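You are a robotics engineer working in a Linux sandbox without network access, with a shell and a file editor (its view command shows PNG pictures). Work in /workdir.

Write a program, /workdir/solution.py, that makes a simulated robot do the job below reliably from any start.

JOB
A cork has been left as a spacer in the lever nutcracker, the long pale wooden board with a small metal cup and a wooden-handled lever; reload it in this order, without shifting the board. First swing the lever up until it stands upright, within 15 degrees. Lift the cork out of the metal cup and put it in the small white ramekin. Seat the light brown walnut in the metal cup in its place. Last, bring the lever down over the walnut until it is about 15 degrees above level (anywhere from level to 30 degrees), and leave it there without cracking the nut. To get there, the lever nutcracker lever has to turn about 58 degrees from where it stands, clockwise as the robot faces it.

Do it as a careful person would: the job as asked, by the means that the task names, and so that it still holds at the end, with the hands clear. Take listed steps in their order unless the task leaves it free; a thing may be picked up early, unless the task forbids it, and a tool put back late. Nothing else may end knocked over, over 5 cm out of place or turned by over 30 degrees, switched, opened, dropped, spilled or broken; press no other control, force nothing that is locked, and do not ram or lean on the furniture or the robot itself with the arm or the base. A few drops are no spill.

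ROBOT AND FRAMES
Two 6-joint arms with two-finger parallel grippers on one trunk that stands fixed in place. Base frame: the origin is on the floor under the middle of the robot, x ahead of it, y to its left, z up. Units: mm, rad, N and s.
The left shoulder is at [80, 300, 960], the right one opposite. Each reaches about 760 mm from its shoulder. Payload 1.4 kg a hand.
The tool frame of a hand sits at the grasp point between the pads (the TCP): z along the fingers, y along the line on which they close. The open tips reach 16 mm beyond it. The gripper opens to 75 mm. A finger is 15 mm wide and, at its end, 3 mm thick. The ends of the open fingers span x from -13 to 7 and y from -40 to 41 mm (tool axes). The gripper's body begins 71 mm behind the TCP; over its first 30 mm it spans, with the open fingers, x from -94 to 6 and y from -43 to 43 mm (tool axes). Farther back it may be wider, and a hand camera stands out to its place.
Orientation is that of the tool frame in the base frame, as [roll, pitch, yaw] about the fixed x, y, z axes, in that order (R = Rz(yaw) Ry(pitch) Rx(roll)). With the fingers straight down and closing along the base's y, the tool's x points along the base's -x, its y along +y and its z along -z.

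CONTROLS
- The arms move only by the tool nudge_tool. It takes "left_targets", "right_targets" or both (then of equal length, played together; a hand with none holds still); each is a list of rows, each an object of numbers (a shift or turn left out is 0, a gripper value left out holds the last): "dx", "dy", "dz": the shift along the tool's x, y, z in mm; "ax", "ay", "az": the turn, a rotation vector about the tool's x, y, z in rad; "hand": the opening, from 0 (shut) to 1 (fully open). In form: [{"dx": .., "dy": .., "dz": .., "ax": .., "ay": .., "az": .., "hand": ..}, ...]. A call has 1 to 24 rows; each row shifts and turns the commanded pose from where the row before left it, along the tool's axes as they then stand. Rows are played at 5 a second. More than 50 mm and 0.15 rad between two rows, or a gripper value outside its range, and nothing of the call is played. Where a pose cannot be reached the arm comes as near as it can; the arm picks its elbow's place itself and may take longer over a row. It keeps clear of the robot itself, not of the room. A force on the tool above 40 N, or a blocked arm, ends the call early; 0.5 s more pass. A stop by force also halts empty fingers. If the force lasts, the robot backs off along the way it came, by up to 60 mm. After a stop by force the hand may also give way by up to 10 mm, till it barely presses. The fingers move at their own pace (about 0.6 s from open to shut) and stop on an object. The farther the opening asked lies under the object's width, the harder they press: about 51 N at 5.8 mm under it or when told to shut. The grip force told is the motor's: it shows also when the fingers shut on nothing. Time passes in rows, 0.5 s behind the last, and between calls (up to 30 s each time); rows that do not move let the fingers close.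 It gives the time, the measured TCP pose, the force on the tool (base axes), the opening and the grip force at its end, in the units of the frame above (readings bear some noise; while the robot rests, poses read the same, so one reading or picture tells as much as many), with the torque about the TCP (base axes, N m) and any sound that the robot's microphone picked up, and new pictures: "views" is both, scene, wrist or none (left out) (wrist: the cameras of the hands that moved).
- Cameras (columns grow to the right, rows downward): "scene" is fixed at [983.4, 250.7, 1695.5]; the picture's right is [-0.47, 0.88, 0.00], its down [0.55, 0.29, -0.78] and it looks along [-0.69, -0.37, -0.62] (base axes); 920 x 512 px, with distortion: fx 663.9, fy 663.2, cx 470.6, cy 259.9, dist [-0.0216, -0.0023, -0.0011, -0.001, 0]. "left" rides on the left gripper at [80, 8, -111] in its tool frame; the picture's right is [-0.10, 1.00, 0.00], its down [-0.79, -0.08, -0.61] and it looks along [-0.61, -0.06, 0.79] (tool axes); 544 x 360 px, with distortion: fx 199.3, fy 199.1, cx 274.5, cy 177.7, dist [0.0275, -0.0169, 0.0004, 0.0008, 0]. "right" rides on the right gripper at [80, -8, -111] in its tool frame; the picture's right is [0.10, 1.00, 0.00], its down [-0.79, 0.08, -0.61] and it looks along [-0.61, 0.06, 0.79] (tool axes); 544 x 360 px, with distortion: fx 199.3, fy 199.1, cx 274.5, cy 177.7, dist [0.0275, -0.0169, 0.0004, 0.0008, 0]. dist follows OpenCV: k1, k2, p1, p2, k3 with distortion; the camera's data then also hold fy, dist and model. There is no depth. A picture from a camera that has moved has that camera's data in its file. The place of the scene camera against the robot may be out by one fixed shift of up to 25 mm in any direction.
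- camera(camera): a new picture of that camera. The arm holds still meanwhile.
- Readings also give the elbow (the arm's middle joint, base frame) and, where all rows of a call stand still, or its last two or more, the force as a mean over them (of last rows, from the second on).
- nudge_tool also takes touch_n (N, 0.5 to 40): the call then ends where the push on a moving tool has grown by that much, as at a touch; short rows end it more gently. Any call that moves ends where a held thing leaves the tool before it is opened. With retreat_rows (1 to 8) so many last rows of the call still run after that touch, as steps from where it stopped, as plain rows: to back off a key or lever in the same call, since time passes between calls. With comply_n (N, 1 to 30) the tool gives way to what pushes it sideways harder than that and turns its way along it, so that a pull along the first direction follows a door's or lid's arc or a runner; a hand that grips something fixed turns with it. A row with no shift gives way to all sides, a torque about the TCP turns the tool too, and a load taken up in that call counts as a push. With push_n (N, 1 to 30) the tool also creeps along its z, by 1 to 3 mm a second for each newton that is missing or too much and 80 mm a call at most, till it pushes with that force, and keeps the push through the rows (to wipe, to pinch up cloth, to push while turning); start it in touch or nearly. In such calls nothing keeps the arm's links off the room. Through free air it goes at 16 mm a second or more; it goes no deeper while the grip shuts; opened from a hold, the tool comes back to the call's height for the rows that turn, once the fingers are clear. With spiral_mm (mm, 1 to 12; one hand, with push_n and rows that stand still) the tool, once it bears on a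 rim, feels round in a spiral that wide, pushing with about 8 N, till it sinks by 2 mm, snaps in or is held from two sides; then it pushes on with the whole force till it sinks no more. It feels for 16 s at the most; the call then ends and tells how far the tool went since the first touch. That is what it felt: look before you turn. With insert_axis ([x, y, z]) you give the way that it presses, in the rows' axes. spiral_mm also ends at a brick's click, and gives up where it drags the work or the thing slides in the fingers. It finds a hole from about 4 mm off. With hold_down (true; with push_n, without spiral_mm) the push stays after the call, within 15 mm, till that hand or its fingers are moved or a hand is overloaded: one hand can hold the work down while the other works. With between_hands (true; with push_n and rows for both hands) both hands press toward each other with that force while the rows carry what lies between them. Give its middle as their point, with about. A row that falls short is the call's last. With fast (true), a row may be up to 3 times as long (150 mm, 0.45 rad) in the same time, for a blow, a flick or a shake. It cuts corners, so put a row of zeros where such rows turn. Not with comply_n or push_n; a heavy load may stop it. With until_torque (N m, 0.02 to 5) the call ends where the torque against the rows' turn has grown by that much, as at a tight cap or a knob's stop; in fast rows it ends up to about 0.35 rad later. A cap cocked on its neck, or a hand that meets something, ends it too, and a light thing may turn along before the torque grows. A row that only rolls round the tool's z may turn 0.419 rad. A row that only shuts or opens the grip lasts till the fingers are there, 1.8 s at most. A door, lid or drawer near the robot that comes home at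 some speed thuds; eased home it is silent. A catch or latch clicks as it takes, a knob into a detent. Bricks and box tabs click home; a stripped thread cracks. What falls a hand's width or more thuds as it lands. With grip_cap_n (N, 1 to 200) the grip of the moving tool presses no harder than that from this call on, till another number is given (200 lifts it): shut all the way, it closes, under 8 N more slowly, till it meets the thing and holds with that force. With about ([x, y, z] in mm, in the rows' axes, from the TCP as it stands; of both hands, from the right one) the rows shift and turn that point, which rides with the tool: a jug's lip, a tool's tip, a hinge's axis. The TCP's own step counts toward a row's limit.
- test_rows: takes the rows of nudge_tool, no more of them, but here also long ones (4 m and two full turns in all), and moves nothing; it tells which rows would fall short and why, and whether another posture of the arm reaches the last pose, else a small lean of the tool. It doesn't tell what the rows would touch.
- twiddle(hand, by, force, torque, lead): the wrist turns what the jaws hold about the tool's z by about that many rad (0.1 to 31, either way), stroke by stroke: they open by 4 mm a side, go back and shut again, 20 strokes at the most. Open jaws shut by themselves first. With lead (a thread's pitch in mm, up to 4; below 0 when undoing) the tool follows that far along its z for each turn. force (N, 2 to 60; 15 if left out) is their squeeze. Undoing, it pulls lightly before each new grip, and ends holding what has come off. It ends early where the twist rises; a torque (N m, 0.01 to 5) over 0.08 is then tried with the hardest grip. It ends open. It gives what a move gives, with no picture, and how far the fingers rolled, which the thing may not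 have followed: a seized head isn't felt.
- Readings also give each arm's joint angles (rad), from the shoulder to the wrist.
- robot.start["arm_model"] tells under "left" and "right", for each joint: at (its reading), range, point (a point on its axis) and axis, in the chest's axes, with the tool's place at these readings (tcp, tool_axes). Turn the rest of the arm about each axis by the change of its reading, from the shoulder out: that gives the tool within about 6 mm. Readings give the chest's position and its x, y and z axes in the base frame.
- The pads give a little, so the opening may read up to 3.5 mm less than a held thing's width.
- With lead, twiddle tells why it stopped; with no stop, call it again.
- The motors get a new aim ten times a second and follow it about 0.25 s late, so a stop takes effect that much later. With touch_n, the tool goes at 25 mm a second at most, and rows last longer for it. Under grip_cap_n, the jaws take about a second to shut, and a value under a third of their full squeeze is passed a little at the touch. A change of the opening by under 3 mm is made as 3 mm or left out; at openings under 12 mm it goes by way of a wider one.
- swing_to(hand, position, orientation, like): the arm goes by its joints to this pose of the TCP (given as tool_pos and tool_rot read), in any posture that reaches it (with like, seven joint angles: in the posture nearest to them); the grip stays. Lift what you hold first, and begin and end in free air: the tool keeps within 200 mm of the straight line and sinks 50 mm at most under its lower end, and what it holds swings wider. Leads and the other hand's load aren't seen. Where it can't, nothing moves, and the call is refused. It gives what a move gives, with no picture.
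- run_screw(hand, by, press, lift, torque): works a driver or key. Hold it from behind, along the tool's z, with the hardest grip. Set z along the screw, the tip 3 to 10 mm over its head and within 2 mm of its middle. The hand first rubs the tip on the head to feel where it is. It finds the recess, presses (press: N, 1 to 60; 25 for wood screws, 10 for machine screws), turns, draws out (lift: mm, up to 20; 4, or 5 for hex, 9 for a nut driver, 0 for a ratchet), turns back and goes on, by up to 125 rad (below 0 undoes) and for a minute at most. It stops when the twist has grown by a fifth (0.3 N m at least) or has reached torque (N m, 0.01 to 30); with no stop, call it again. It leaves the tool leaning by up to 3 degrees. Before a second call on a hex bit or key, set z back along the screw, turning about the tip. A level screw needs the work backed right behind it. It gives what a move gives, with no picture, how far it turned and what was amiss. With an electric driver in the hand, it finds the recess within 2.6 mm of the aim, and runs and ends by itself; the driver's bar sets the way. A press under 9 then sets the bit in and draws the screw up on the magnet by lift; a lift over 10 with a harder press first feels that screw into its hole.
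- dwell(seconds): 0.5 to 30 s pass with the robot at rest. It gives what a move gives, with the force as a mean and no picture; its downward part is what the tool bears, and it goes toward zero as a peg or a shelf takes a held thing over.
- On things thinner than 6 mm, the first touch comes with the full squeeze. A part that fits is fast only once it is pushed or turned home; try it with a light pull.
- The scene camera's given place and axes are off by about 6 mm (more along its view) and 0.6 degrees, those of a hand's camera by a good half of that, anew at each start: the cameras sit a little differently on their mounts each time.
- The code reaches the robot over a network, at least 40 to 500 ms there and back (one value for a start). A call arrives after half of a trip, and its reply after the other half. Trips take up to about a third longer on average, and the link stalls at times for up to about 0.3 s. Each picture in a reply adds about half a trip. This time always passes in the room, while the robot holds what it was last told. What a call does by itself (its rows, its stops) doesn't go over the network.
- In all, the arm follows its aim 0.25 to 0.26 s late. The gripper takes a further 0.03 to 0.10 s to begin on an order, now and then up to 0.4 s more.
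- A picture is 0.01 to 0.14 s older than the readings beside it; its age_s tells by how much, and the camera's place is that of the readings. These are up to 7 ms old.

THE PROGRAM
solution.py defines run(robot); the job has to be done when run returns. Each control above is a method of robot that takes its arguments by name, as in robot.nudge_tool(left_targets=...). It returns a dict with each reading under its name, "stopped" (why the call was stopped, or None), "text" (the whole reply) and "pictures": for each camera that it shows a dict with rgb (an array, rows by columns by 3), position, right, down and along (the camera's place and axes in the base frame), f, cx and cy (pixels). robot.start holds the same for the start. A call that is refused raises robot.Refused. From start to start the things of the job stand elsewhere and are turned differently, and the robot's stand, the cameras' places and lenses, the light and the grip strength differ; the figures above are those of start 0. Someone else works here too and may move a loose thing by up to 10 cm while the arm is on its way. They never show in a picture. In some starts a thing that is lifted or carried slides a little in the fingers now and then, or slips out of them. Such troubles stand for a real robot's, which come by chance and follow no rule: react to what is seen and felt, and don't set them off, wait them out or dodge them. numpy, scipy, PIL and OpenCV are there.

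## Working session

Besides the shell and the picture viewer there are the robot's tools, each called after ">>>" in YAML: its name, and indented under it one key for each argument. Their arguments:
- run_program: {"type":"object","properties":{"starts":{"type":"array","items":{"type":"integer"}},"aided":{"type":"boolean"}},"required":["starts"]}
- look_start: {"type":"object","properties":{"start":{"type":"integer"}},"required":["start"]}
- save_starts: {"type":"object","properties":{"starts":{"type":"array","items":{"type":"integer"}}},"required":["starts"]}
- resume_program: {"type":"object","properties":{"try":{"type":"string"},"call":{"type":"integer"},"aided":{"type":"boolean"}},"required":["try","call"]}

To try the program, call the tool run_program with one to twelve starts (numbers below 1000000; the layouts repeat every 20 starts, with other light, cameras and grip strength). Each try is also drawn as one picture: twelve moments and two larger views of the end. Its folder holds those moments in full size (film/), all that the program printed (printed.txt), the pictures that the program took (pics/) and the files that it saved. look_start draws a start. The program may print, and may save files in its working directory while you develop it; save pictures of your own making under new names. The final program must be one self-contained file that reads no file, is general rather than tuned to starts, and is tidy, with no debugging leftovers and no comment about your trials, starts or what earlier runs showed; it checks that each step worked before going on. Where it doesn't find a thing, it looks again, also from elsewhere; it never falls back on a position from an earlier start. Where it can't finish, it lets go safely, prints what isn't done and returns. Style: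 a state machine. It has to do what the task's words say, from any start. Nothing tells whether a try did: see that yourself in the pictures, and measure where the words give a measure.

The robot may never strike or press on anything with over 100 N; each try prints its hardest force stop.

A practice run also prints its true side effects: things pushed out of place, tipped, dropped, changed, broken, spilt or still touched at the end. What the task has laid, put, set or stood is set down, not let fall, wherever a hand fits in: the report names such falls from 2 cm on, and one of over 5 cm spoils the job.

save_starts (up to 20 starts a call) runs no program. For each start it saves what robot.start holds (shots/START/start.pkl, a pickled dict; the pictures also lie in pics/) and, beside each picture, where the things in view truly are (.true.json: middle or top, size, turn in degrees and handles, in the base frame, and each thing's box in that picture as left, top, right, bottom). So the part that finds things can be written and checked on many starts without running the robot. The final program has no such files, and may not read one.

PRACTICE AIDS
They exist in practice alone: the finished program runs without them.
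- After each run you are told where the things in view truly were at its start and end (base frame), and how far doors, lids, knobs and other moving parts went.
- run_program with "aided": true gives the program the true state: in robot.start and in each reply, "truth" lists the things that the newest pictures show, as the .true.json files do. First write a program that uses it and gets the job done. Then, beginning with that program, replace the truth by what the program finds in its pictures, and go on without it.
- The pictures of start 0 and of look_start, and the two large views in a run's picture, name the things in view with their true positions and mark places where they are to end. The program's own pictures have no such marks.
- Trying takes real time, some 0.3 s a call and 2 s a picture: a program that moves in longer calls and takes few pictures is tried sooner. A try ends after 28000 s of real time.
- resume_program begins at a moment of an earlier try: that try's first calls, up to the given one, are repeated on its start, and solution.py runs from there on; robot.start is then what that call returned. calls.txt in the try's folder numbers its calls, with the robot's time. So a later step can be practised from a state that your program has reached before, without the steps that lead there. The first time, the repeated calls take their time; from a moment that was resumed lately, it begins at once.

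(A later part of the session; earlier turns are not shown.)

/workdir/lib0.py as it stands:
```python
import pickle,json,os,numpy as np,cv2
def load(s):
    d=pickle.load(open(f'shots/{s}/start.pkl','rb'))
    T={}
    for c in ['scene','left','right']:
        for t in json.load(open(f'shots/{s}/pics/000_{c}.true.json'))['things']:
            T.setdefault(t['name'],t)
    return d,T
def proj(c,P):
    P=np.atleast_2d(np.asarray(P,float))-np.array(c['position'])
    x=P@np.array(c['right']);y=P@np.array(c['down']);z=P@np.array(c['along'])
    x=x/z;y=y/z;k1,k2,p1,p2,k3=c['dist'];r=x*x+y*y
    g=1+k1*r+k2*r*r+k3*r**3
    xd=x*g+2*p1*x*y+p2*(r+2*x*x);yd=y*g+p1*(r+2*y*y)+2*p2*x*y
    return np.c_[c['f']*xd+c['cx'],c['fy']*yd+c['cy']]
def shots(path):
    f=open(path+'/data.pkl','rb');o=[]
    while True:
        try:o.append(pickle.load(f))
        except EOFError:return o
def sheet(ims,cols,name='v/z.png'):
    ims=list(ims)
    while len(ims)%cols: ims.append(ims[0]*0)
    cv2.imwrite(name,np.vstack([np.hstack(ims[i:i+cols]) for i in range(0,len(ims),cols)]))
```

>>> run_program:
  starts: [6,8,4,9,10,12]
  aided: true

```text
start 6: the program ran to its end; ended at 392 s after 230 calls; force stops 0; side effects: none; picture: runs/013_start6/film.png
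truly, at the start (base frame, mm): lever nutcracker lever middle [560.0, -137.0, 1046.0], turned to -29.8 degrees (shut -95.0, open 6.0); bottle cork middle [560.0, -231.0, 955.0], turned 90.0 degrees; ramekin middle [556.0, 123.0, 933.0], turned 57.0 degrees; walnut middle [398.0, -268.0, 924.0], turned -78.0 degrees; nutcracker cup top [560.0, -231.0, 935.0], turned -180.0 degrees; lever nutcracker middle [560.0, -151.0, 945.0], turned -180.0 degrees; top baking drawer middle [587.0, 400.0, 781.0], slid to 0.0 (shut 0.0, open 430.0); bench cloth middle [498.0, 572.0, 911.0], its own corners [[607.0, 479.0, 911.0], [592.0, 676.0, 911.0], [394.0, 662.0, 911.0], [409.0, 465.0, 911.0]], 100% lying open; lime middle [520.0, -523.0, 933.0], turned 90.0 degrees; kitchen scale tare button middle [684.0, 345.0, 929.0], slid to -0.0 (shut 0.0, open 2.0); third baking drawer middle [586.0, 400.0, 636.0], slid to 0.0 (shut 0.0, open 430.0); bowl cupboard left door middle [390.0, -151.0, 511.0], turned to 0.0 degrees (shut 0.0, open 95.0)
truly, at the end (base frame, mm): lever nutcracker lever middle [562.0, -123.0, 1013.0], turned to -16.4 degrees (shut -95.0, open 6.0); bottle cork middle [560.0, 130.0, 934.0], turned 169.0 degrees; ramekin middle [556.0, 123.0, 933.0], turned 58.0 degrees; walnut middle [570.0, -233.0, 950.0], turned 5.0 degrees; nutcracker cup top [565.0, -232.0, 935.0], turned -179.0 degrees; lever nutcracker middle [563.0, -151.0, 945.0], turned -179.0 degrees; lime middle [520.0, -523.0, 933.0], turned 90.0 degrees; kitchen scale tare button middle [684.0, 345.0, 929.0], slid to -0.0 (shut 0.0, open 2.0)
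truly, parts that move: lever nutcracker lever turns from -95 (shut) to 6 (open) degrees: -29.8 at the start, -94.4 to -16.4 on the way, -16.4 at the end; top baking drawer slides from 0 (shut) to 430 (open) mm: 0 at the start, 0 to 0 on the way, 0 at the end; kitchen scale tare button slides from 0 (shut) to 2 (open) mm: -0 at the start, -0 to -0 on the way, -0 at the end; third baking drawer slides from 0 (shut) to 430 (open) mm: 0 at the start, 0 to 0 on the way, 0 at the end; bowl cupboard left door turns from 0 (shut) to 95 (open) degrees: 0 at the start, 0 to 0 on the way, 0 at the end; hand coffee mill crank turns from 0 (shut) to 360 (open) degrees: -0 at the start, -0 to -0 on the way, -0 at the end; lever orange press lever turns from -80 (shut) to 16 (open) degrees: -80 at the start, -80 to -80 on the way, -80 at the end
PUT: the walnut is not where it was

start 8: the program ran to its end; ended at 595 s after 313 calls; force stops 0; side effects: none; picture: runs/013_start8/film.png
truly, at the start (base frame, mm): lever nutcracker lever middle [560.0, -97.0, 1046.0], turned to -29.9 degrees (shut -95.0, open 6.0); bottle cork middle [560.0, -191.0, 955.0], turned 90.0 degrees; ramekin middle [551.0, 138.0, 933.0], turned -38.0 degrees; walnut middle [579.0, -290.0, 924.0], turned 91.0 degrees; nutcracker cup top [560.0, -191.0, 935.0], turned -180.0 degrees; lime middle [520.0, -483.0, 933.0], turned 90.0 degrees; lever nutcracker middle [560.0, -111.0, 945.0], turned -180.0 degrees; top baking drawer middle [587.0, 450.0, 781.0], slid to 0.0 (shut 0.0, open 430.0); bench cloth middle [498.0, 622.0, 911.0], its own corners [[607.0, 529.0, 911.0], [592.0, 726.0, 911.0], [394.0, 712.0, 911.0], [409.0, 515.0, 911.0]], 100% lying open; kitchen scale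 tare button middle [684.0, 395.0, 929.0], slid to -0.0 (shut 0.0, open 2.0); third baking drawer middle [586.0, 450.0, 636.0], slid to 0.0 (shut 0.0, open 430.0); medium mixing bowl middle [552.0, -327.0, 557.0], turned -94.0 degrees; bowl cupboard right door middle [390.0, -499.0, 511.0], turned to 0.0 degrees (shut 0.0, open 95.0); bowl cupboard left door middle [390.0, -101.0, 511.0], turned to 0.0 degrees (shut 0.0, open 95.0); juice glass middle [690.0, -493.0, 953.0], turned 90.0 degrees
truly, at the end (base frame, mm): lever nutcracker lever middle [560.0, -81.0, 1008.0], turned to -14.6 degrees (shut -95.0, open 6.0); bottle cork middle [561.0, 135.0, 934.0], turned -174.0 degrees; ramekin middle [551.0, 138.0, 933.0], turned -38.0 degrees; walnut middle [562.0, -197.0, 950.0], turned 171.0 degrees; nutcracker cup top [561.0, -191.0, 935.0], turned -180.0 degrees; lever nutcracker middle [560.0, -111.0, 945.0], turned -180.0 degrees; lime middle [520.0, -483.0, 933.0], turned 90.0 degrees
truly, parts that move: lever nutcracker lever turns from -95 (shut) to 6 (open) degrees: -29.9 at the start, -95 to -14.6 on the way, -14.6 at the end; top baking drawer slides from 0 (shut) to 430 (open) mm: 0 at the start, 0 to 0 on the way, 0 at the end; kitchen scale tare button slides from 0 (shut) to 2 (open) mm: -0 at the start, -0 to -0 on the way, -0 at the end; third baking drawer slides from 0 (shut) to 430 (open) mm: 0 at the start, 0 to 0 on the way, 0 at the end; bowl cupboard right door turns from 0 (shut) to 95 (open) degrees: 0 at the start, 0 to 0 on the way, 0 at the end; bowl cupboard left door turns from 0 (shut) to 95 (open) degrees: 0 at the start, 0 to 0 on the way, 0 at the end; hand coffee mill crank turns from 0 (shut) to 360 (open) degrees: -0 at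 the start, -0 to -0 on the way, -0 at the end; lever orange press lever turns from -80 (shut) to 16 (open) degrees: -80 at the start, -80 to -80 on the way, -80 at the end
PICK: the walnut is not where it was
PICK: the walnut is not where it was
PICK: the walnut is not where it was
PUT: the walnut is not where it was

start 4: the program ran to its end; ended at 387 s after 217 calls; force stops 0; side effects: none; picture: runs/013_start4/film.png
truly, at the start (base frame, mm): lever nutcracker lever middle [560.0, -12.0, 1046.0], turned to -30.0 degrees (shut -95.0, open 6.0); bottle cork middle [560.0, -106.0, 955.0], turned 90.0 degrees; ramekin middle [577.0, 204.0, 933.0], turned -15.0 degrees; walnut middle [430.0, -330.0, 924.0], turned -87.0 degrees; nutcracker cup top [560.0, -106.0, 935.0], turned 180.0 degrees; lime middle [520.0, -398.0, 933.0], turned 90.0 degrees; top baking drawer middle [587.0, 500.0, 781.0], slid to 0.0 (shut 0.0, open 430.0); lever nutcracker middle [560.0, -26.0, 945.0], turned 180.0 degrees; juice glass middle [690.0, -408.0, 953.0], turned 90.0 degrees; kitchen scale tare button middle [684.0, 445.0, 929.0], slid to -0.0 (shut 0.0, open 2.0); bowl cupboard right door middle [390.0, -449.0, 511.0], turned to 0.0 degrees (shut 0.0, open 95.0); bench cloth middle [498.0, 672.0, 911.0], its own corners [[607.0, 579.0, 911.0], [592.0, 776.0, 911.0], [394.0, 762.0, 911.0], [409.0, 565.0, 911.0]], 100% lying open; third baking drawer middle [586.0, 500.0, 636.0], slid to 0.0 (shut 0.0, open 430.0)
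truly, at the end (base frame, mm): lever nutcracker lever middle [560.0, 2.0, 1014.0], turned to -16.8 degrees (shut -95.0, open 6.0); bottle cork middle [583.0, 204.0, 934.0], turned 111.0 degrees; ramekin middle [577.0, 204.0, 933.0], turned -16.0 degrees; walnut middle [564.0, -104.0, 949.0], turned 16.0 degrees; nutcracker cup top [560.0, -106.0, 935.0], turned -180.0 degrees; lime middle [520.0, -398.0, 933.0], turned 90.0 degrees; lever nutcracker middle [560.0, -26.0, 945.0], turned -180.0 degrees; hand coffee mill crank middle [801.0, 210.0, 1108.0], turned to -0.0 degrees (shut 0.0, open 360.0)
truly, parts that move: lever nutcracker lever turns from -95 (shut) to 6 (open) degrees: -30 at the start, -94.5 to -16.8 on the way, -16.8 at the end; top baking drawer slides from 0 (shut) to 430 (open) mm: 0 at the start, 0 to 0 on the way, 0 at the end; kitchen scale tare button slides from 0 (shut) to 2 (open) mm: -0 at the start, -0 to -0 on the way, -0 at the end; bowl cupboard right door turns from 0 (shut) to 95 (open) degrees: 0 at the start, 0 to 0 on the way, 0 at the end; third baking drawer slides from 0 (shut) to 430 (open) mm: 0 at the start, 0 to 0 on the way, 0 at the end; hand coffee mill crank turns from 0 (shut) to 360 (open) degrees: -0 at the start, -0 to -0 on the way, -0 at the end; lever orange press lever turns from -80 (shut) to 16 (open) degrees: -80 at the start, -80 to -80 on the way, -80 at the end

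start 9: the program ran to its end; ended at 349 s after 210 calls; force stops 0; side effects: none; picture: runs/013_start9/film.png
truly, at the start (base frame, mm): lever nutcracker lever middle [560.0, 86.0, 1046.0], turned to -30.0 degrees (shut -95.0, open 6.0); bottle cork middle [560.0, -8.0, 955.0], turned 90.0 degrees; ramekin middle [431.0, 278.0, 933.0], turned -112.0 degrees; walnut middle [475.0, -69.0, 924.0], turned -19.0 degrees; nutcracker cup top [560.0, -8.0, 935.0], turned 180.0 degrees; lime middle [520.0, -300.0, 933.0], turned 90.0 degrees; top baking drawer middle [587.0, 450.0, 781.0], slid to 0.0 (shut 0.0, open 430.0); bench cloth middle [498.0, 622.0, 911.0], its own corners [[607.0, 529.0, 911.0], [592.0, 726.0, 911.0], [394.0, 712.0, 911.0], [409.0, 515.0, 911.0]], 100% lying open; juice glass middle [690.0, -310.0, 953.0], turned 90.0 degrees; third baking drawer middle [586.0, 450.0, 636.0], slid to 0.0 (shut 0.0, open 430.0); kitchen scale tare button middle [684.0, 395.0, 929.0], slid to -0.0 (shut 0.0, open 2.0); lever nutcracker middle [560.0, 72.0, 945.0], turned 180.0 degrees; medium mixing bowl middle [552.0, -327.0, 557.0], turned -94.0 degrees; bowl cupboard right door middle [390.0, -499.0, 511.0], turned to 0.0 degrees (shut 0.0, open 95.0); bowl cupboard left door middle [390.0, -101.0, 511.0], turned to 0.0 degrees (shut 0.0, open 95.0)
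truly, at the end (base frame, mm): lever nutcracker lever middle [560.0, 100.0, 1015.0], turned to -17.1 degrees (shut -95.0, open 6.0); bottle cork middle [441.0, 276.0, 934.0], turned 148.0 degrees; ramekin middle [431.0, 278.0, 933.0], turned -112.0 degrees; walnut middle [558.0, -6.0, 949.0], turned -20.0 degrees; nutcracker cup top [560.0, -8.0, 935.0], turned -180.0 degrees; lime middle [520.0, -300.0, 933.0], turned 90.0 degrees; lever nutcracker middle [560.0, 73.0, 945.0], turned -180.0 degrees; juice glass middle [690.0, -310.0, 953.0], turned 90.0 degrees
truly, parts that move: lever nutcracker lever turns from -95 (shut) to 6 (open) degrees: -30 at the start, -94.5 to -17.1 on the way, -17.1 at the end; top baking drawer slides from 0 (shut) to 430 (open) mm: 0 at the start, 0 to 0 on the way, 0 at the end; third baking drawer slides from 0 (shut) to 430 (open) mm: 0 at the start, 0 to 0 on the way, 0 at the end; kitchen scale tare button slides from 0 (shut) to 2 (open) mm: -0 at the start, -0 to -0 on the way, -0 at the end; bowl cupboard right door turns from 0 (shut) to 95 (open) degrees: 0 at the start, 0 to 0 on the way, 0 at the end; bowl cupboard left door turns from 0 (shut) to 95 (open) degrees: 0 at the start, 0 to 0 on the way, 0 at the end; hand coffee mill crank turns from 0 (shut) to 360 (open) degrees: -0 at the start, -0 to -0 on the way, -0 at the end; lever orange press lever turns from -80 (shut) to 16 (open) degrees: -80 at the start, -80 to -80 on the way, -80 at the end

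start 10: the program ran to its end; ended at 357 s after 207 calls; force stops 0; side effects: none; picture: runs/013_start10/film.png
truly, at the start (base frame, mm): lever nutcracker lever middle [560.0, -53.0, 1046.0], turned to -30.0 degrees (shut -95.0, open 6.0); bottle cork middle [560.0, -147.0, 955.0], turned 90.0 degrees; ramekin middle [446.0, 83.0, 933.0], turned -65.0 degrees; walnut middle [460.0, -357.0, 924.0], turned -126.0 degrees; nutcracker cup top [560.0, -147.0, 935.0], turned 180.0 degrees; lime middle [520.0, -439.0, 933.0], turned 90.0 degrees; top baking drawer middle [587.0, 450.0, 781.0], slid to 0.0 (shut 0.0, open 430.0); lever nutcracker middle [560.0, -67.0, 945.0], turned 180.0 degrees; bench cloth middle [498.0, 622.0, 911.0], its own corners [[607.0, 529.0, 911.0], [592.0, 726.0, 911.0], [394.0, 712.0, 911.0], [409.0, 515.0, 911.0]], 100% lying open; kitchen scale tare button middle [684.0, 395.0, 929.0], slid to -0.0 (shut 0.0, open 2.0); third baking drawer middle [586.0, 450.0, 636.0], slid to 0.0 (shut 0.0, open 430.0); medium mixing bowl middle [552.0, -327.0, 557.0], turned -94.0 degrees; juice glass middle [690.0, -449.0, 953.0], turned 90.0 degrees; bowl cupboard right door middle [390.0, -499.0, 511.0], turned to 0.0 degrees (shut 0.0, open 95.0); bowl cupboard left door middle [390.0, -101.0, 511.0], turned to 0.0 degrees (shut 0.0, open 95.0)
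truly, at the end (base frame, mm): lever nutcracker lever middle [561.0, -39.0, 1014.0], turned to -16.8 degrees (shut -95.0, open 6.0); bottle cork middle [447.0, 85.0, 934.0], turned 161.0 degrees; ramekin middle [446.0, 83.0, 933.0], turned -65.0 degrees; walnut middle [565.0, -149.0, 949.0], turned -28.0 degrees; nutcracker cup top [561.0, -147.0, 935.0], turned -180.0 degrees; lever nutcracker middle [561.0, -67.0, 945.0], turned -180.0 degrees; lime middle [520.0, -439.0, 933.0], turned 90.0 degrees; kitchen scale tare button middle [684.0, 395.0, 929.0], slid to -0.0 (shut 0.0, open 2.0); hand coffee mill crank middle [801.0, 160.0, 1108.0], turned to -0.0 degrees (shut 0.0, open 360.0)
truly, parts that move: lever nutcracker lever turns from -95 (shut) to 6 (open) degrees: -30 at the start, -94.5 to -16.8 on the way, -16.8 at the end; top baking drawer slides from 0 (shut) to 430 (open) mm: 0 at the start, 0 to 0 on the way, 0 at the end; kitchen scale tare button slides from 0 (shut) to 2 (open) mm: -0 at the start, -0 to -0 on the way, -0 at the end; third baking drawer slides from 0 (shut) to 430 (open) mm: 0 at the start, 0 to 0 on the way, 0 at the end; bowl cupboard right door turns from 0 (shut) to 95 (open) degrees: 0 at the start, 0 to 0 on the way, 0 at the end; bowl cupboard left door turns from 0 (shut) to 95 (open) degrees: 0 at the start, 0 to 0 on the way, 0 at the end; hand coffee mill crank turns from 0 (shut) to 360 (open) degrees: -0 at the start, -0 to -0 on the way, -0 at the end; lever orange press lever turns from -80 (shut) to 16 (open) degrees: -80 at the start, -80 to -80 on the way, -80 at the end

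start 12: the program ran to its end; ended at 354 s after 205 calls; force stops 0; side effects: none; picture: runs/013_start12/film.png
truly, at the start (base frame, mm): lever nutcracker lever middle [560.0, -48.0, 1046.0], turned to -29.9 degrees (shut -95.0, open 6.0); bottle cork middle [560.0, -142.0, 955.0], turned 90.0 degrees; ramekin middle [466.0, 196.0, 933.0], turned -40.0 degrees; walnut middle [430.0, -326.0, 924.0], turned -88.0 degrees; nutcracker cup top [560.0, -142.0, 935.0], turned 180.0 degrees; lime middle [520.0, -434.0, 933.0], turned 90.0 degrees; top baking drawer middle [587.0, 450.0, 781.0], slid to 0.0 (shut 0.0, open 430.0); lever nutcracker middle [560.0, -62.0, 945.0], turned 180.0 degrees; bench cloth middle [498.0, 622.0, 911.0], its own corners [[607.0, 529.0, 911.0], [592.0, 726.0, 911.0], [394.0, 712.0, 911.0], [409.0, 515.0, 911.0]], 100% lying open; kitchen scale tare button middle [684.0, 395.0, 929.0], slid to -0.0 (shut 0.0, open 2.0); third baking drawer middle [586.0, 450.0, 636.0], slid to 0.0 (shut 0.0, open 430.0); medium mixing bowl middle [552.0, -327.0, 557.0], turned -94.0 degrees; juice glass middle [690.0, -444.0, 953.0], turned 90.0 degrees; bowl cupboard right door middle [390.0, -499.0, 511.0], turned to 0.0 degrees (shut 0.0, open 95.0); bowl cupboard left door middle [390.0, -101.0, 511.0], turned to 0.0 degrees (shut 0.0, open 95.0)
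truly, at the end (base frame, mm): lever nutcracker lever middle [560.0, -34.0, 1014.0], turned to -16.8 degrees (shut -95.0, open 6.0); bottle cork middle [463.0, 198.0, 934.0], turned 119.0 degrees; ramekin middle [466.0, 196.0, 933.0], turned -40.0 degrees; walnut middle [564.0, -145.0, 950.0], turned 3.0 degrees; nutcracker cup top [560.0, -142.0, 935.0], turned -180.0 degrees; lime middle [520.0, -434.0, 933.0], turned 90.0 degrees; lever nutcracker middle [560.0, -62.0, 945.0], turned -180.0 degrees; kitchen scale tare button middle [684.0, 395.0, 929.0], slid to -0.0 (shut 0.0, open 2.0); hand coffee mill crank middle [801.0, 160.0, 1108.0], turned to -0.0 degrees (shut 0.0, open 360.0)
truly, parts that move: lever nutcracker lever turns from -95 (shut) to 6 (open) degrees: -29.9 at the start, -94.1 to -16.8 on the way, -16.8 at the end; top baking drawer slides from 0 (shut) to 430 (open) mm: 0 at the start, 0 to 0 on the way, 0 at the end; kitchen scale tare button slides from 0 (shut) to 2 (open) mm: -0 at the start, -0 to -0 on the way, -0 at the end; third baking drawer slides from 0 (shut) to 430 (open) mm: 0 at the start, 0 to 0 on the way, 0 at the end; bowl cupboard right door turns from 0 (shut) to 95 (open) degrees: 0 at the start, 0 to 0 on the way, 0 at the end; bowl cupboard left door turns from 0 (shut) to 95 (open) degrees: 0 at the start, 0 to 0 on the way, 0 at the end; hand coffee mill crank turns from 0 (shut) to 360 (open) degrees: -0 at the start, -0 to -0 on the way, -0 at the end; lever orange press lever turns from -80 (shut) to 16 (open) degrees: -80 at the start, -80 to -80 on the way, -80 at the end
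PUT: the walnut is not where it was
```

```bash
cd /workdir; for s in 6 8 12; do echo == $s; ./lg $s | grep -B9 SETBACK | grep -v 'board right\|match' | sed 's/ERR.*walnut/walnut/' | cut -c1-120; done | grep -v '^--' | head -60; ./lg 6 | grep -E 'lever aim|drift' | head -16 | cut -c1-100
```

```text
== 6
[278]     .. brown 0.76
[278]     .. walnut cup [ 570.5 -234.9  950.7] 0.63
[278]     .. brown 0.76
[278]     .. walnut board [ 532.3 -285.2  947.6] 0.31
[278]     .. walnut cup [ 570.5 -235.   950.7] 0.62
[278]     .. brown 0.75
[278]   o33 walnut [2.4 5.8 0.6]
[278] SETBACK the walnut is not where it was
== 8
[285]   o34 walnut [-3.6 -4.5 -2.5] cork [-8.   1.7 -2.9]
[293]     .. walnut counter [ 571.4 -297.3  922.3] 0.28
[293]     .. walnut counter [ 571.4 -297.6  922.4] 0.27
[293]     .. walnut counter [ 571.5 -297.5  922.4] 0.27
[293]     .. walnut counter [ 665.8 -396.9  922.9] 0.16
[293]   o35 walnut [-3.6 -4.5 -2.5] cork [-8.   1.7 -2.9]
[293] SETBACK the walnut is not where it was
[324]   o41 walnut [ 0.5 -4.2 -1.8] cork [-5.8  2.2 -2.3]
[328]     .. walnut counter [ 575.6 -295.9  922.5] 0.38
[328]     .. walnut counter [ 575.  -296.3  922.6] 0.36
[328]     .. walnut counter [ 575.  -296.3  922.6] 0.36
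[328]     .. walnut counter [ 675.6 -396.5  922.9] 0.39
[328]   o42 walnut [ 0.5 -4.2 -1.8] cork [-5.8  2.2 -2.3]
[328] SETBACK the walnut is not where it was
[358]   o48 walnut [ 1.  -3.3 -1.5] cork [-5.7  2.8 -2. ]
[362]     .. walnut counter [ 573.1 -297.7  923. ] 0.32
[362]     .. walnut counter [ 573.1 -297.7  923. ] 0.33
[362]     .. walnut counter [ 573.3 -297.5  923. ] 0.33
[362]     .. walnut counter [ 673.5 -397.1  923.2] 0.38
[362]   o49 walnut [ 1.  -3.3 -1.5] cork [-5.7  2.8 -2. ]
[362] SETBACK the walnut is not where it was
[474]     .. walnut cup [ 569.2 -195.2  948.9] 0.85
[474]     .. brown 0.76
[474]     .. walnut cup [ 569.1 -195.3  948.9] 0.84
[474]     .. brown 0.76
[474]     .. walnut cup [ 569.1 -195.2  948.9] 0.85
[474]     .. brown 0.76
[474]   o63 walnut [ 6.8  8.7 -1.1]
[474] SETBACK the walnut is not where it was
== 12
[245]     .. walnut cup [ 561.8 -148.9  952.7] 0.76
[245]     .. brown 0.67
[245]     .. walnut cup [ 561.8 -148.9  952.7] 0.76
[245]     .. brown 0.67
[245]     .. walnut cup [ 561.8 -148.9  952.7] 0.76
[245]     .. brown 0.67
[245]   o33 walnut [-1.3  3.4  2.6]
[245] SETBACK the walnut is not where it was
[86]     .. lever aim 29.32 f 4.50 read 29.88 true -29.40 [560.0, -269.0, 970.0] -180.00 [0.2, 2.4, 
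[88]     .. lever aim 29.32 f 6.00 read 30.76 true -30.10 [560.0, -269.0, 970.0] 180.00 [2.2, 5.0, -
[89]     .. lever aim 29.32 f 7.50 read 32.84 true -32.10 [560.0, -269.0, 970.0] 180.00 [-0.3, 1.1, 
[92]     .. lever aim 44.30 f 7.50 read 48.73 true -47.50 [560.0, -269.0, 970.0] 180.00 [-0.5, 5.3, 
[92]     .. drift [-0.3 -0.1 -0. ]
[95]     .. lever aim 60.19 f 5.41 read 63.45 true -61.90 [560.0, -269.0, 970.0] -180.00 [-6.1, 3.6,
[96]     .. drift [ 0.2 -0.2 -0. ]
[99]     .. lever aim 74.91 f 3.87 read 76.90 true -74.80 [561.0, -269.0, 970.0] -180.00 [-6.4, 2.2,
[100]     .. drift [ 0.9 -1.  -0. ]
[103]     .. lever aim 87.73 f 2.94 read 89.97 true -87.20 [566.0, -270.0, 970.0] -179.00 [-2.4, 1.8
[104]     .. drift [ 4.7 -1.8 -0. ]
[105]     .. lever aim 92.96 f 1.88 read 94.76 true -92.00 [566.0, -270.0, 970.0] -179.00 [-0.6, 2.4
[106]     .. drift [ 5.5 -1.5 -0. ]
[108]     .. lever aim 94.76 f 0.00 read 95.80 true -93.60 [566.0, -270.0, 970.0] -179.00 [4.8, -0.3
[340]     .. lever aim 93.91 f 4.50 read 93.17 true -94.30 [566.0, -270.0, 970.0] -179.00 [4.0, -4.1
[341]     .. lever aim 93.91 f 6.00 read 92.48 true -93.70 [566.0, -270.0, 970.0] -179.00 [4.8, -4.2
```

```bash
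cd /workdir && cat > crop.py <<'E'
import sys,glob,cv2
from lib0 import sheet
ims=[]
for a in sys.argv[1:]:
    s,ids=a.split(':');d=sorted(glob.glob(f'runs/*_start{s}'))[-1] if '_' not in s else 'runs/'+s.replace('_','_start')
    for i in ids.split(','):
        im=cv2.imread(f'{d}/o{int(i):02d}.png');im=cv2.resize(im[150:310,185:345],None,fx=2.4,fy=2.4,interpolation=cv2.INTER_CUBIC);cv2.putText(im,f'{s}:{i}',(3,14),0,.5,(0,0,255));ims.append(im)
sheet(ims,min(4,len(ims)))
E
python crop.py 6:32,33 8:34,35,42,62,63 12:33
```

```text
(no output)
```

View /workdir/v/z.png

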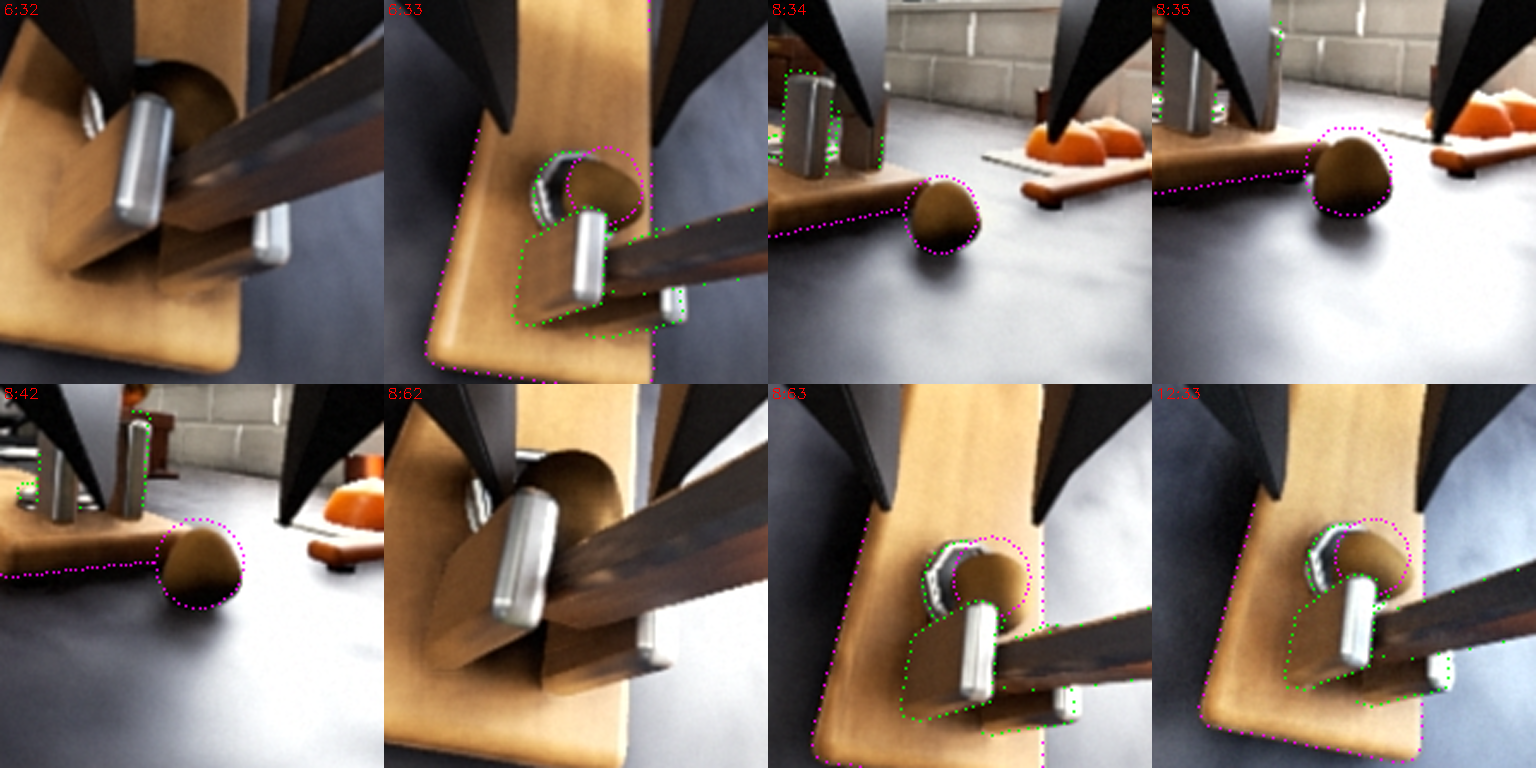

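```bash
cd /workdir && ls && wc -l src/*.py && cat src/a_head.py
```

```text
build.py
collect.py
crop.py
dev.py
ed.py
kin.py
lg
lgs
lib0.py
lib1.py
pics
plan0.py
runs
sh.py
shots
sight.pkl
solution.py
src
src_v1
src_v2
start0
t2.py
t_find.py
t_fit.py
t_joint.py
t_lev.py
t_loc.py
t_model.py
t_obs.py
t_plan.py
t_replay.py
t_shape.py
t_sight.py
v
  166 src/a_head.py
  243 src/b_arm.py
  294 src/c2_find.py
  183 src/c_vision.py
  255 src/d_plan.py
  435 src/e_states.py
 1576 total
"""Reload the lever nutcracker: lever up, cork into the ramekin, walnut into the cup, lever down.

Lengths are in mm, forces in N, angles in rad unless they are said to be in degrees. Poses are 4x4
matrices. The nutcracker's frame lies on the counter under the hinge: x across the board, y along it.
"""
import enum
import functools
import itertools
from dataclasses import dataclass, replace

import cv2
import numpy as np
from scipy.spatial.distance import cdist
from scipy.spatial.transform import Rotation

X, Y, Z = np.eye(3)


class Setback(Exception):
    """A step did not work out; the state machine lets go, looks again and retries."""


# ---------------------------------------------------------------- geometry

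def pose_of(rotation, position):
    rotation, position = np.asarray(rotation), np.asarray(position)
    pose = np.zeros(np.broadcast_shapes(rotation.shape[:-2], position.shape[:-1]) + (4, 4))
    pose[..., :3, :3], pose[..., :3, 3], pose[..., 3, 3] = rotation, position, 1
    return pose


def turn(vector):
    return Rotation.from_rotvec(vector).as_matrix()


def turn_vector(rotation):
    return Rotation.from_matrix(rotation).as_rotvec()


def to_outer(pose, points):
    return np.asarray(points) @ pose[:3, :3].T + pose[:3, 3]


def to_inner(pose, points):
    return (np.asarray(points) - pose[:3, 3]) @ pose[:3, :3]


def shifted(pose, shift):
    return pose_of(pose[..., :3, :3], pose[..., :3, 3] + shift)


def length(vectors):
    return np.linalg.norm(vectors, axis=-1)


def unit(vectors):
    return vectors / np.maximum(length(vectors), 1e-12)[..., None]


def attitude(heading, tilt, lean=0.0):
    """Tool axes with the fingers tilted from straight down toward a heading (all in degrees)."""
    heading, tilt, lean = np.radians([heading, tilt, lean])
    return turn(heading * Z) @ turn(lean * X) @ turn(-tilt * Y) @ np.diag([-1.0, 1.0, -1.0])


def attitudes(headings, tilts, leans=(0,)):
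    return np.array([attitude(*angles) for angles in itertools.product(headings, tilts, leans)])


def placed(x, y, z):
    return pose_of(np.eye(3), [x, y, z])


def grid(first, second):
    return np.array(list(itertools.product(first, second)), float)


# ---------------------------------------------------------------- the things of the job

@dataclass(eq=False)
class Part:
    """A convex solid: a box, swept by a disc across its z and then by a ball."""
    name: str
    finish: str
    pose: np.ndarray
    half: np.ndarray
    radius: float = 0.0
    rounding: float = 0.0

    def distance(self, points):
        beyond = np.abs(to_inner(self.pose, points)) - self.half
        section = np.stack([length(np.maximum(beyond[..., :2], 0)) - self.radius, beyond[..., 2]], -1)
        return length(np.maximum(section, 0)) + np.minimum(section.max(-1), 0) - self.rounding

    def extent(self, direction):
        """How far it reaches from its middle along a direction, given in its own axes."""
        return np.abs(direction) @ self.half + self.radius * length(direction[..., :2]) + self.rounding

    def outline(self, eye, count):
        """Points spread over the silhouette as it is seen from eye, and their outward normals."""
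        eye = to_inner(self.pose, eye)
        bounds = self.half + self.radius * (X + Y)
        sight = unit(np.clip(eye, -bounds, bounds) - eye)
        across = unit(np.cross(sight, np.eye(3)[np.abs(sight).argmin()]))
        angles = np.linspace(0, 2 * np.pi, 73)[:, None] + 0.01
        normals = sideways = np.cos(angles) * across + np.sin(angles) * np.cross(sight, across)
        for _ in range(4):
            rays = (self.half * np.sign(normals) + self.radius * unit(normals * [1, 1, 0])
                    + self.rounding * normals - eye)
            normals = unit(sideways - ((sideways * rays).sum(1) / (rays @ sight))[:, None] * sight)
        way = np.r_[0, np.cumsum(length(np.diff(unit(rays), axis=0)) + 1e-9)]
        marks = (np.arange(count) + [[0.4], [0.6]]) / count * way[-1]
        nearness = np.interp(marks, way, 1 / length(rays))[..., None]
        before, after = np.stack([np.interp(marks, way, column) for column in unit(rays).T], -1) / nearness
        return to_outer(self.pose, eye + (before + after) / 2), unit(np.cross(after, before)) @ self.pose[:3, :3].T


@dataclass(eq=False)
class Body:
    """Parts that move together. Its place is given in its parent's frame, or else in the base frame."""
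    parts: list
    place: np.ndarray
    parent: "Body" = None

    @property
    def pose(self):
        return self.parent.pose @ self.place if self.parent else self.place

    def solids(self):
        return [replace(part, pose=self.pose @ part.pose) for part in self.parts]


def rounded_box(name, finish, pose, half, rounding):
    return Part(name, finish, pose, np.array(half) - rounding, 0.0, rounding)


def cylinder(name, finish, pose, radius, height):
    return Part(name, finish, pose, (height / 2 - 1) * Z, radius - 1, 1.0)


def ball(name, finish, pose, radius):
    return Part(name, finish, pose, np.zeros(3), 0.0, radius)


BOARD = rounded_box("board", "wood", placed(0, 118.5, 12.8), [45.3, 147, 9.5], 7)
FITTINGS = [rounded_box("near cheek", "metal", placed(-15, 1.5, 44), [4.8, 14.5, 24.5], 2),
            rounded_box("far cheek", "metal", placed(15, 1.5, 44), [4.8, 14.5, 24.5], 2),
            cylinder("cup", "metal", placed(0, 38, 26.2), 20.2, 5.6)]
BAR = rounded_box("bar", "metal", placed(0, 76, 0), [8, 81, 5.3], 1)
HANDLE = cylinder("handle", "wood", pose_of(turn(np.pi / 2 * X), 210 * Y), 11.2, 106)
CORK = cylinder("cork", "brown", np.eye(4), 10.3, 40)
WALNUT = ball("walnut", "brown", np.eye(4), 15.5)
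RAMEKIN = cylinder("ramekin", "china", np.eye(4), 41.1, 46)

USUAL_COUNTER_HEIGHT = 910.0
BOARD_TOP = 22.0
CUP_FLOOR = np.array([0, 38, 25.0])
PIVOT = np.array([0, 0, 60.0])
RAMEKIN_WALL, RAMEKIN_FLOOR = 5.0, 4.0


def lever_frame(angle):
    """The lever in the nutcracker's frame: y along it, z the way in which it rises."""
    return pose_of(turn(np.multiply.outer(angle, X)), PIVOT)
```

```bash
cd /workdir && cat src/b_arm.py
```

```text
# ---------------------------------------------------------------- the arms

SHOULDER_OFFSET, UPPER_ARM, FOREARM, FOREARM_BEND, WRIST = 20.0, 264.0, 252.3, 0.2402, 74.0
TCP_FROM_WRIST = np.array([44.0, 0.0, 166.5])
JOINT_LOW = np.array([-2.2, -1.2, 0.58, -1.5, -1.45, -2.0])
JOINT_HIGH = np.array([2.2, 2.0, 2.8, 1.5, 1.45, 2.0])
JOINT_STOPS = np.array([[-2.5, -1.5, 0.45, -1.52, -1.52, -2.04], [2.5, 2.04, 3.0, 1.52, 1.52, 2.04]])
JOINT_STIFFNESS = np.array([80.0, 80.0, 80.0, 10.0, 10.0, 10.0]) * 1000
JOINT_FRICTION = np.array([0.004, 0.007, 0.007, 0.005, 0.005, 0.004])
JOINT_SLACK = np.array([0.012, 0.025, 0.022, 0.018, 0.015, 0.015])
FULL_OPENING = 75.0
# A finger's cross sections: tool z, tool x of its back edge, thickness. Its front edge is straight.
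FINGER = [(15, -5, 3), (8, -11, 4), (0, -17, 5), (-10, -26, 6.5), (-20, -35, 10), (-30, -46, 14),
          (-40, -58, 17), (-48, -72, 20), (-57, -92, 22)]
FINGER_FRONT = 7.0


def hand_balls(sign, opening):
    """Balls (x, y, z, radius) in the tool's frame that outline the fingers, the body and the camera."""
    balls = []
    for (z, back, thickness), side in itertools.product(FINGER, (-1, 1)):
        count = int((FINGER_FRONT - back) / (thickness + 1)) + 1
        balls += [(x, side * (opening + thickness) / 2, z, thickness / 2)
                  for x in np.linspace(back + 0.4 * thickness, FINGER_FRONT - 0.4 * thickness, count)]
    for z in (-68, -90):
        balls += [(x, y, z, 0) for x in np.linspace(-94, 6, 8) for y in (-43, 43)]
        balls += [(x, y, z, 0) for x in (-94, 6) for y in np.linspace(-29, 29, 5)]
    balls += [(-44, 0, z, 31) for z in (-105, -130, -155, -180)] + [(-83, 0, -100, 16)]
    balls += [(x, sign * 5, -123, 8) for x in range(0, 80, 18)] + [(89, sign * 9, -123, 18)]
    return np.array(balls, float)


class Arm:
    """Kinematics and motion of one arm.

    The joints act as springs between command and reading, and their readings are off by angles that are
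    learnt from the hand's camera. Joint values are as read or commanded; tool poses are the true ones.
    """

    def __init__(self, rig, side):
        self.rig, self.side = rig, side
        self.sign = 1 if side == "left" else -1
        self.base = np.array([60.0, 300.0 * self.sign, 0.0]) + rig.reading["chest position"]
        self.command = self.joints
        self.lead_up, self.lead_down = JOINT_FRICTION, -JOINT_FRICTION
        self.sightings = [np.hstack([75 * np.eye(6), np.zeros((6, 1))])]
        self.sighted_postures = []
        self.offsets, self.local_error = np.zeros(6), np.eye(4)
        self.failed_attitudes = []
        self.mount = None
        self.load = None

    @property
    def read_pose(self):
        reading = self.rig.reading
        return pose_of(Rotation.from_euler("xyz", reading[self.side + "_tool_rot"]).as_matrix(),
                       reading[self.side + "_tool_pos"])

    @property
    def joints(self):
        return self.invert(self.read_pose)

    @property
    def pose(self):
        return self.tool_at(self.joints)

    @property
    def opening(self):
        return self.rig.reading[self.side + "_width"]

    def invert(self, pose):
        """Swivel, shoulder, elbow, wrist pitch, yaw and roll; the elbow is straight if out of reach."""
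        tool_x, tool_z = pose[..., :3, 0], pose[..., :3, 2]
        wrist = pose[..., :3, 3] - pose[..., :3, :3] @ TCP_FROM_WRIST - self.base
        ahead = unit(wrist * [1, 1, 0])
        yaw = np.arcsin(np.clip((tool_z * np.cross(Z, ahead)).sum(-1), -1, 1))
        pitch = np.arctan2((tool_z * ahead).sum(-1), tool_z[..., 2]) % (2 * np.pi)
        out = length(wrist[..., :2]) - SHOULDER_OFFSET - WRIST * np.sin(pitch)
        up = wrist[..., 2] - WRIST * np.cos(pitch)
        bend = np.arccos(np.clip((out ** 2 + up ** 2 - UPPER_ARM ** 2 - FOREARM ** 2)
                                 / (2 * UPPER_ARM * FOREARM), -1, 1))
        shoulder = np.arctan2(out, up) - np.arctan2(FOREARM * np.sin(bend), UPPER_ARM + FOREARM * np.cos(bend))
        elbow = bend + FOREARM_BEND
        unrolled = np.cos(pitch)[..., None] * ahead - np.sin(pitch)[..., None] * Z
        roll = np.arctan2((np.cross(unrolled, tool_x) * tool_z).sum(-1), (unrolled * tool_x).sum(-1))
        swivel = np.arctan2(ahead[..., 1], ahead[..., 0])
        return np.stack([swivel, shoulder, elbow, pitch - shoulder - elbow, yaw, roll], -1)

    def chain(self, joints):
        """The tool's pose, and the places of shoulder, elbow, pitch joint and yaw motor."""
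        swivel, shoulder, elbow, wrist, yaw, roll = np.moveaxis(joints, -1, 0)[..., None]
        ahead = np.cos(swivel) * X + np.sin(swivel) * Y

        def along(angle):
            return np.sin(angle) * ahead + np.cos(angle) * Z

        pitch = shoulder + elbow + wrist
        at_shoulder = self.base + SHOULDER_OFFSET * ahead
        at_elbow = at_shoulder + UPPER_ARM * along(shoulder)
        at_pitch = at_elbow + FOREARM * along(shoulder + elbow - FOREARM_BEND)
        at_wrist = at_pitch + WRIST * along(pitch)
        unrolled = along(pitch + np.pi / 2)
        tool_z = np.cos(yaw) * along(pitch) + np.sin(yaw) * np.cross(Z, ahead)
        tool_x = np.cos(roll) * unrolled + np.sin(roll) * np.cross(tool_z, unrolled)
        axes = np.stack([tool_x, np.cross(tool_z, tool_x), tool_z], -1)
        at_motor = at_wrist - 63 * unrolled
        return pose_of(axes, at_wrist + axes @ TCP_FROM_WRIST), (at_shoulder, at_elbow, at_pitch, at_motor)

    def tool_at(self, joints):
        return self.chain(joints + self.offsets)[0] @ self.local_error

    def solve(self, pose):
        return self.invert(pose @ np.linalg.inv(self.local_error)) - self.offsets

    def room(self, joints):
        """How far the joints are from their limits; below 0 the posture is not to be used."""
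        low = JOINT_LOW + np.maximum(-self.offsets * np.eye(6)[2], 0)
        return np.minimum(joints - low, JOINT_HIGH - joints).min(-1)

    def learn(self, joints, seen):
        """Take in that the tool was seen at a pose while the joints read so."""
        step = 1e-4
        modelled = self.chain(joints + self.offsets)[0]
        poses = np.vstack([self.chain(joints + self.offsets + step * np.eye(6))[0], [seen]])
        errors = np.hstack([poses[:, :3, 3] - modelled[:3, 3], 200 * turn_vector(modelled[:3, :3].T @ poses[:, :3, :3])])
        gains = errors[:6].T / step
        self.sightings.append(np.column_stack([gains, errors[6] + gains @ self.offsets]))
        equations = np.vstack(self.sightings)
        self.offsets = np.linalg.lstsq(equations[:, :6], equations[:, 6], rcond=None)[0]
        self.local_error = np.linalg.inv(self.chain(joints + self.offsets)[0]) @ seen
        self.sighted_postures.append(joints)

    def doubt(self):
        """A factor of about 1 on the errors to be expected; it grows away from the postures that were seen."""
        return 0.6 + 1.3 * min([np.abs(self.joints - joints).max() for joints in self.sighted_postures] + [1.3])

    def balls(self, joints, opening):
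        """Middles and radii of balls that outline the whole arm."""
        pose, (shoulder, elbow, pitch, motor) = self.chain(joints + self.offsets)
        pose = pose @ self.local_error
        hand = hand_balls(self.sign, opening)
        links = [motor] + [a + (b - a) * share for a, b in ((shoulder, elbow), (elbow, pitch))
                           for share in (0.2, 0.4, 0.6, 0.8, 1.0)]
        middles = hand[:, :3] @ np.swapaxes(pose[..., :3, :3], -1, -2) + pose[..., None, :3, 3]
        return np.concatenate([middles, np.stack(links, -2)], -2), np.r_[hand[:, 3], np.full(len(links), 44.0)]

    def pressing(self, pose, force, point):
        """The joint command that makes the arm, held at a pose, exert a force at a point."""
        joints, step = self.solve(pose), 1e-5
        local = np.append(to_inner(pose, point), 1)
        motion = (self.tool_at(joints + step * np.eye(6)) - self.tool_at(joints)) @ local / step
        return joints + motion[:, :3] @ force / JOINT_STIFFNESS

    def follow(self, path, pace):
        """Command a path of joint values, easing in and out, at about pace mm a row."""
        path = np.vstack([self.command, np.clip(path, *JOINT_STOPS)])
        fine = np.vstack([np.linspace(a, b, 12, endpoint=False) for a, b in zip(path, path[1:])] + [path[-1]])
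        poses = self.chain(fine)[0]
        steps = np.linalg.inv(poses[:-1]) @ poses[1:]
        effort = np.maximum(length(steps[:, :3, 3]), 340 * length(turn_vector(steps[:, :3, :3])))
        way = np.r_[0, np.cumsum(effort + 1e-9)]
        count = int(way[-1] / pace) + (3 if way[-1] > pace else 1)
        speed = np.minimum(np.minimum(np.arange(count), np.arange(count)[::-1]) + 1, 3)
        marks = np.r_[0, np.cumsum(speed)] / speed.sum() * way[-1]
        stations = np.stack([np.interp(marks, way, column) for column in fine.T], -1)
        poses = self.chain(stations)[0]
        steps = np.linalg.inv(poses[:-1]) @ poses[1:]
        rows = [dict(zip(("dx", "dy", "dz", "ax", "ay", "az"), row))
                for row in np.hstack([steps[:, :3, 3], turn_vector(steps[:, :3, :3])]).tolist()]
        for first in range(0, len(rows), 24):
            reply = self.rig.nudge(**{self.side + "_targets": rows[first:first + 24]})
            if reply["stopped"] or "out of reach" in reply["text"]:
                self.command = self.joints
                raise Setback(f"the {self.side} arm was held up ({reply['stopped'] or reply['text']})")
        self.command = path[-1]

    def swing(self, route, pace):
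        """Move through free air, where the command can differ from the reading only by the joints' slack."""
        self.follow(route, pace)
        self.command = self.joints + np.clip(self.command - self.joints, -JOINT_SLACK, JOINT_SLACK)

    def straight(self, goal, pace=15.0):
        """Move the tool along a straight line."""
        start = self.pose
        shares = np.linspace(0, 1, 7)[1:, None]
        rotation = start[:3, :3] @ turn(shares * turn_vector(start[:3, :3].T @ goal[:3, :3]))
        path = self.solve(pose_of(rotation, start[:3, 3] + shares * (goal[:3, 3] - start[:3, 3])))
        self.follow(path, pace)

    def settle(self, goal, tolerance=1.0):
        """Bring the reading onto a nearby goal, leading each joint by what its friction takes."""
        wanted = self.solve(goal)
        for _ in range(5):
            if length(self.pose[:3, 3] - goal[:3, 3]) < tolerance:
                break
            before = self.joints
            lag, lead = wanted - before, self.command - before
            lead = np.where(lag > 0, np.maximum(lead, self.lead_up), np.minimum(lead, self.lead_down))
            lead = np.where(np.abs(lag) < 0.0007, (self.lead_up + self.lead_down) / 2, lead)
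            self.follow(wanted + np.clip(lead, -0.035, 0.035), 6.0)
            moved, lead = self.joints - before, self.command - self.joints
            self.lead_up = np.where(moved > 0.002, lead, self.lead_up)
            self.lead_down = np.where(moved < -0.002, lead, self.lead_down)

    def go_exactly(self, goal, pace=15.0):
        self.straight(goal, pace)
        self.settle(goal)

    def set_fingers(self, opening, force=200.0):
        self.rig.nudge(**{self.side + "_targets": [{"hand": opening / FULL_OPENING}, {}, {}]}, grip_cap_n=force)


class Rig:
    """The robot with its latest readings."""

    def __init__(self, robot):
        self.robot, self.reading = robot, robot.start
        self.arms = self.left, self.right = Arm(self, "left"), Arm(self, "right")

    def other(self, arm):
        return self.right if arm is self.left else self.left

    def nudge(self, **arguments):
        try:
            self.reading = self.robot.nudge_tool(**arguments)
        except self.robot.Refused as refusal:
            raise Setback(f"a move was refused ({refusal})") from refusal
        return self.reading

    def look(self, arms, scene=False):
        """New views from some hands, and after them the scene camera's if it is asked for."""
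        still = {arm.side + "_targets": [{}] for arm in arms}
        pictures = self.nudge(**still, views="both" if scene else "wrist")["pictures"]
        views = []
        for arm in arms:
            picture = pictures[arm.side]
            mount = np.linalg.inv(arm.read_pose) @ camera_pose(picture) if arm.mount is None else arm.mount
            views.append(HandView(picture, arm, mount))
        if scene:
            views.append(View(pictures["scene"], Body([], camera_pose(pictures["scene"])), np.eye(4)))
        return views
```

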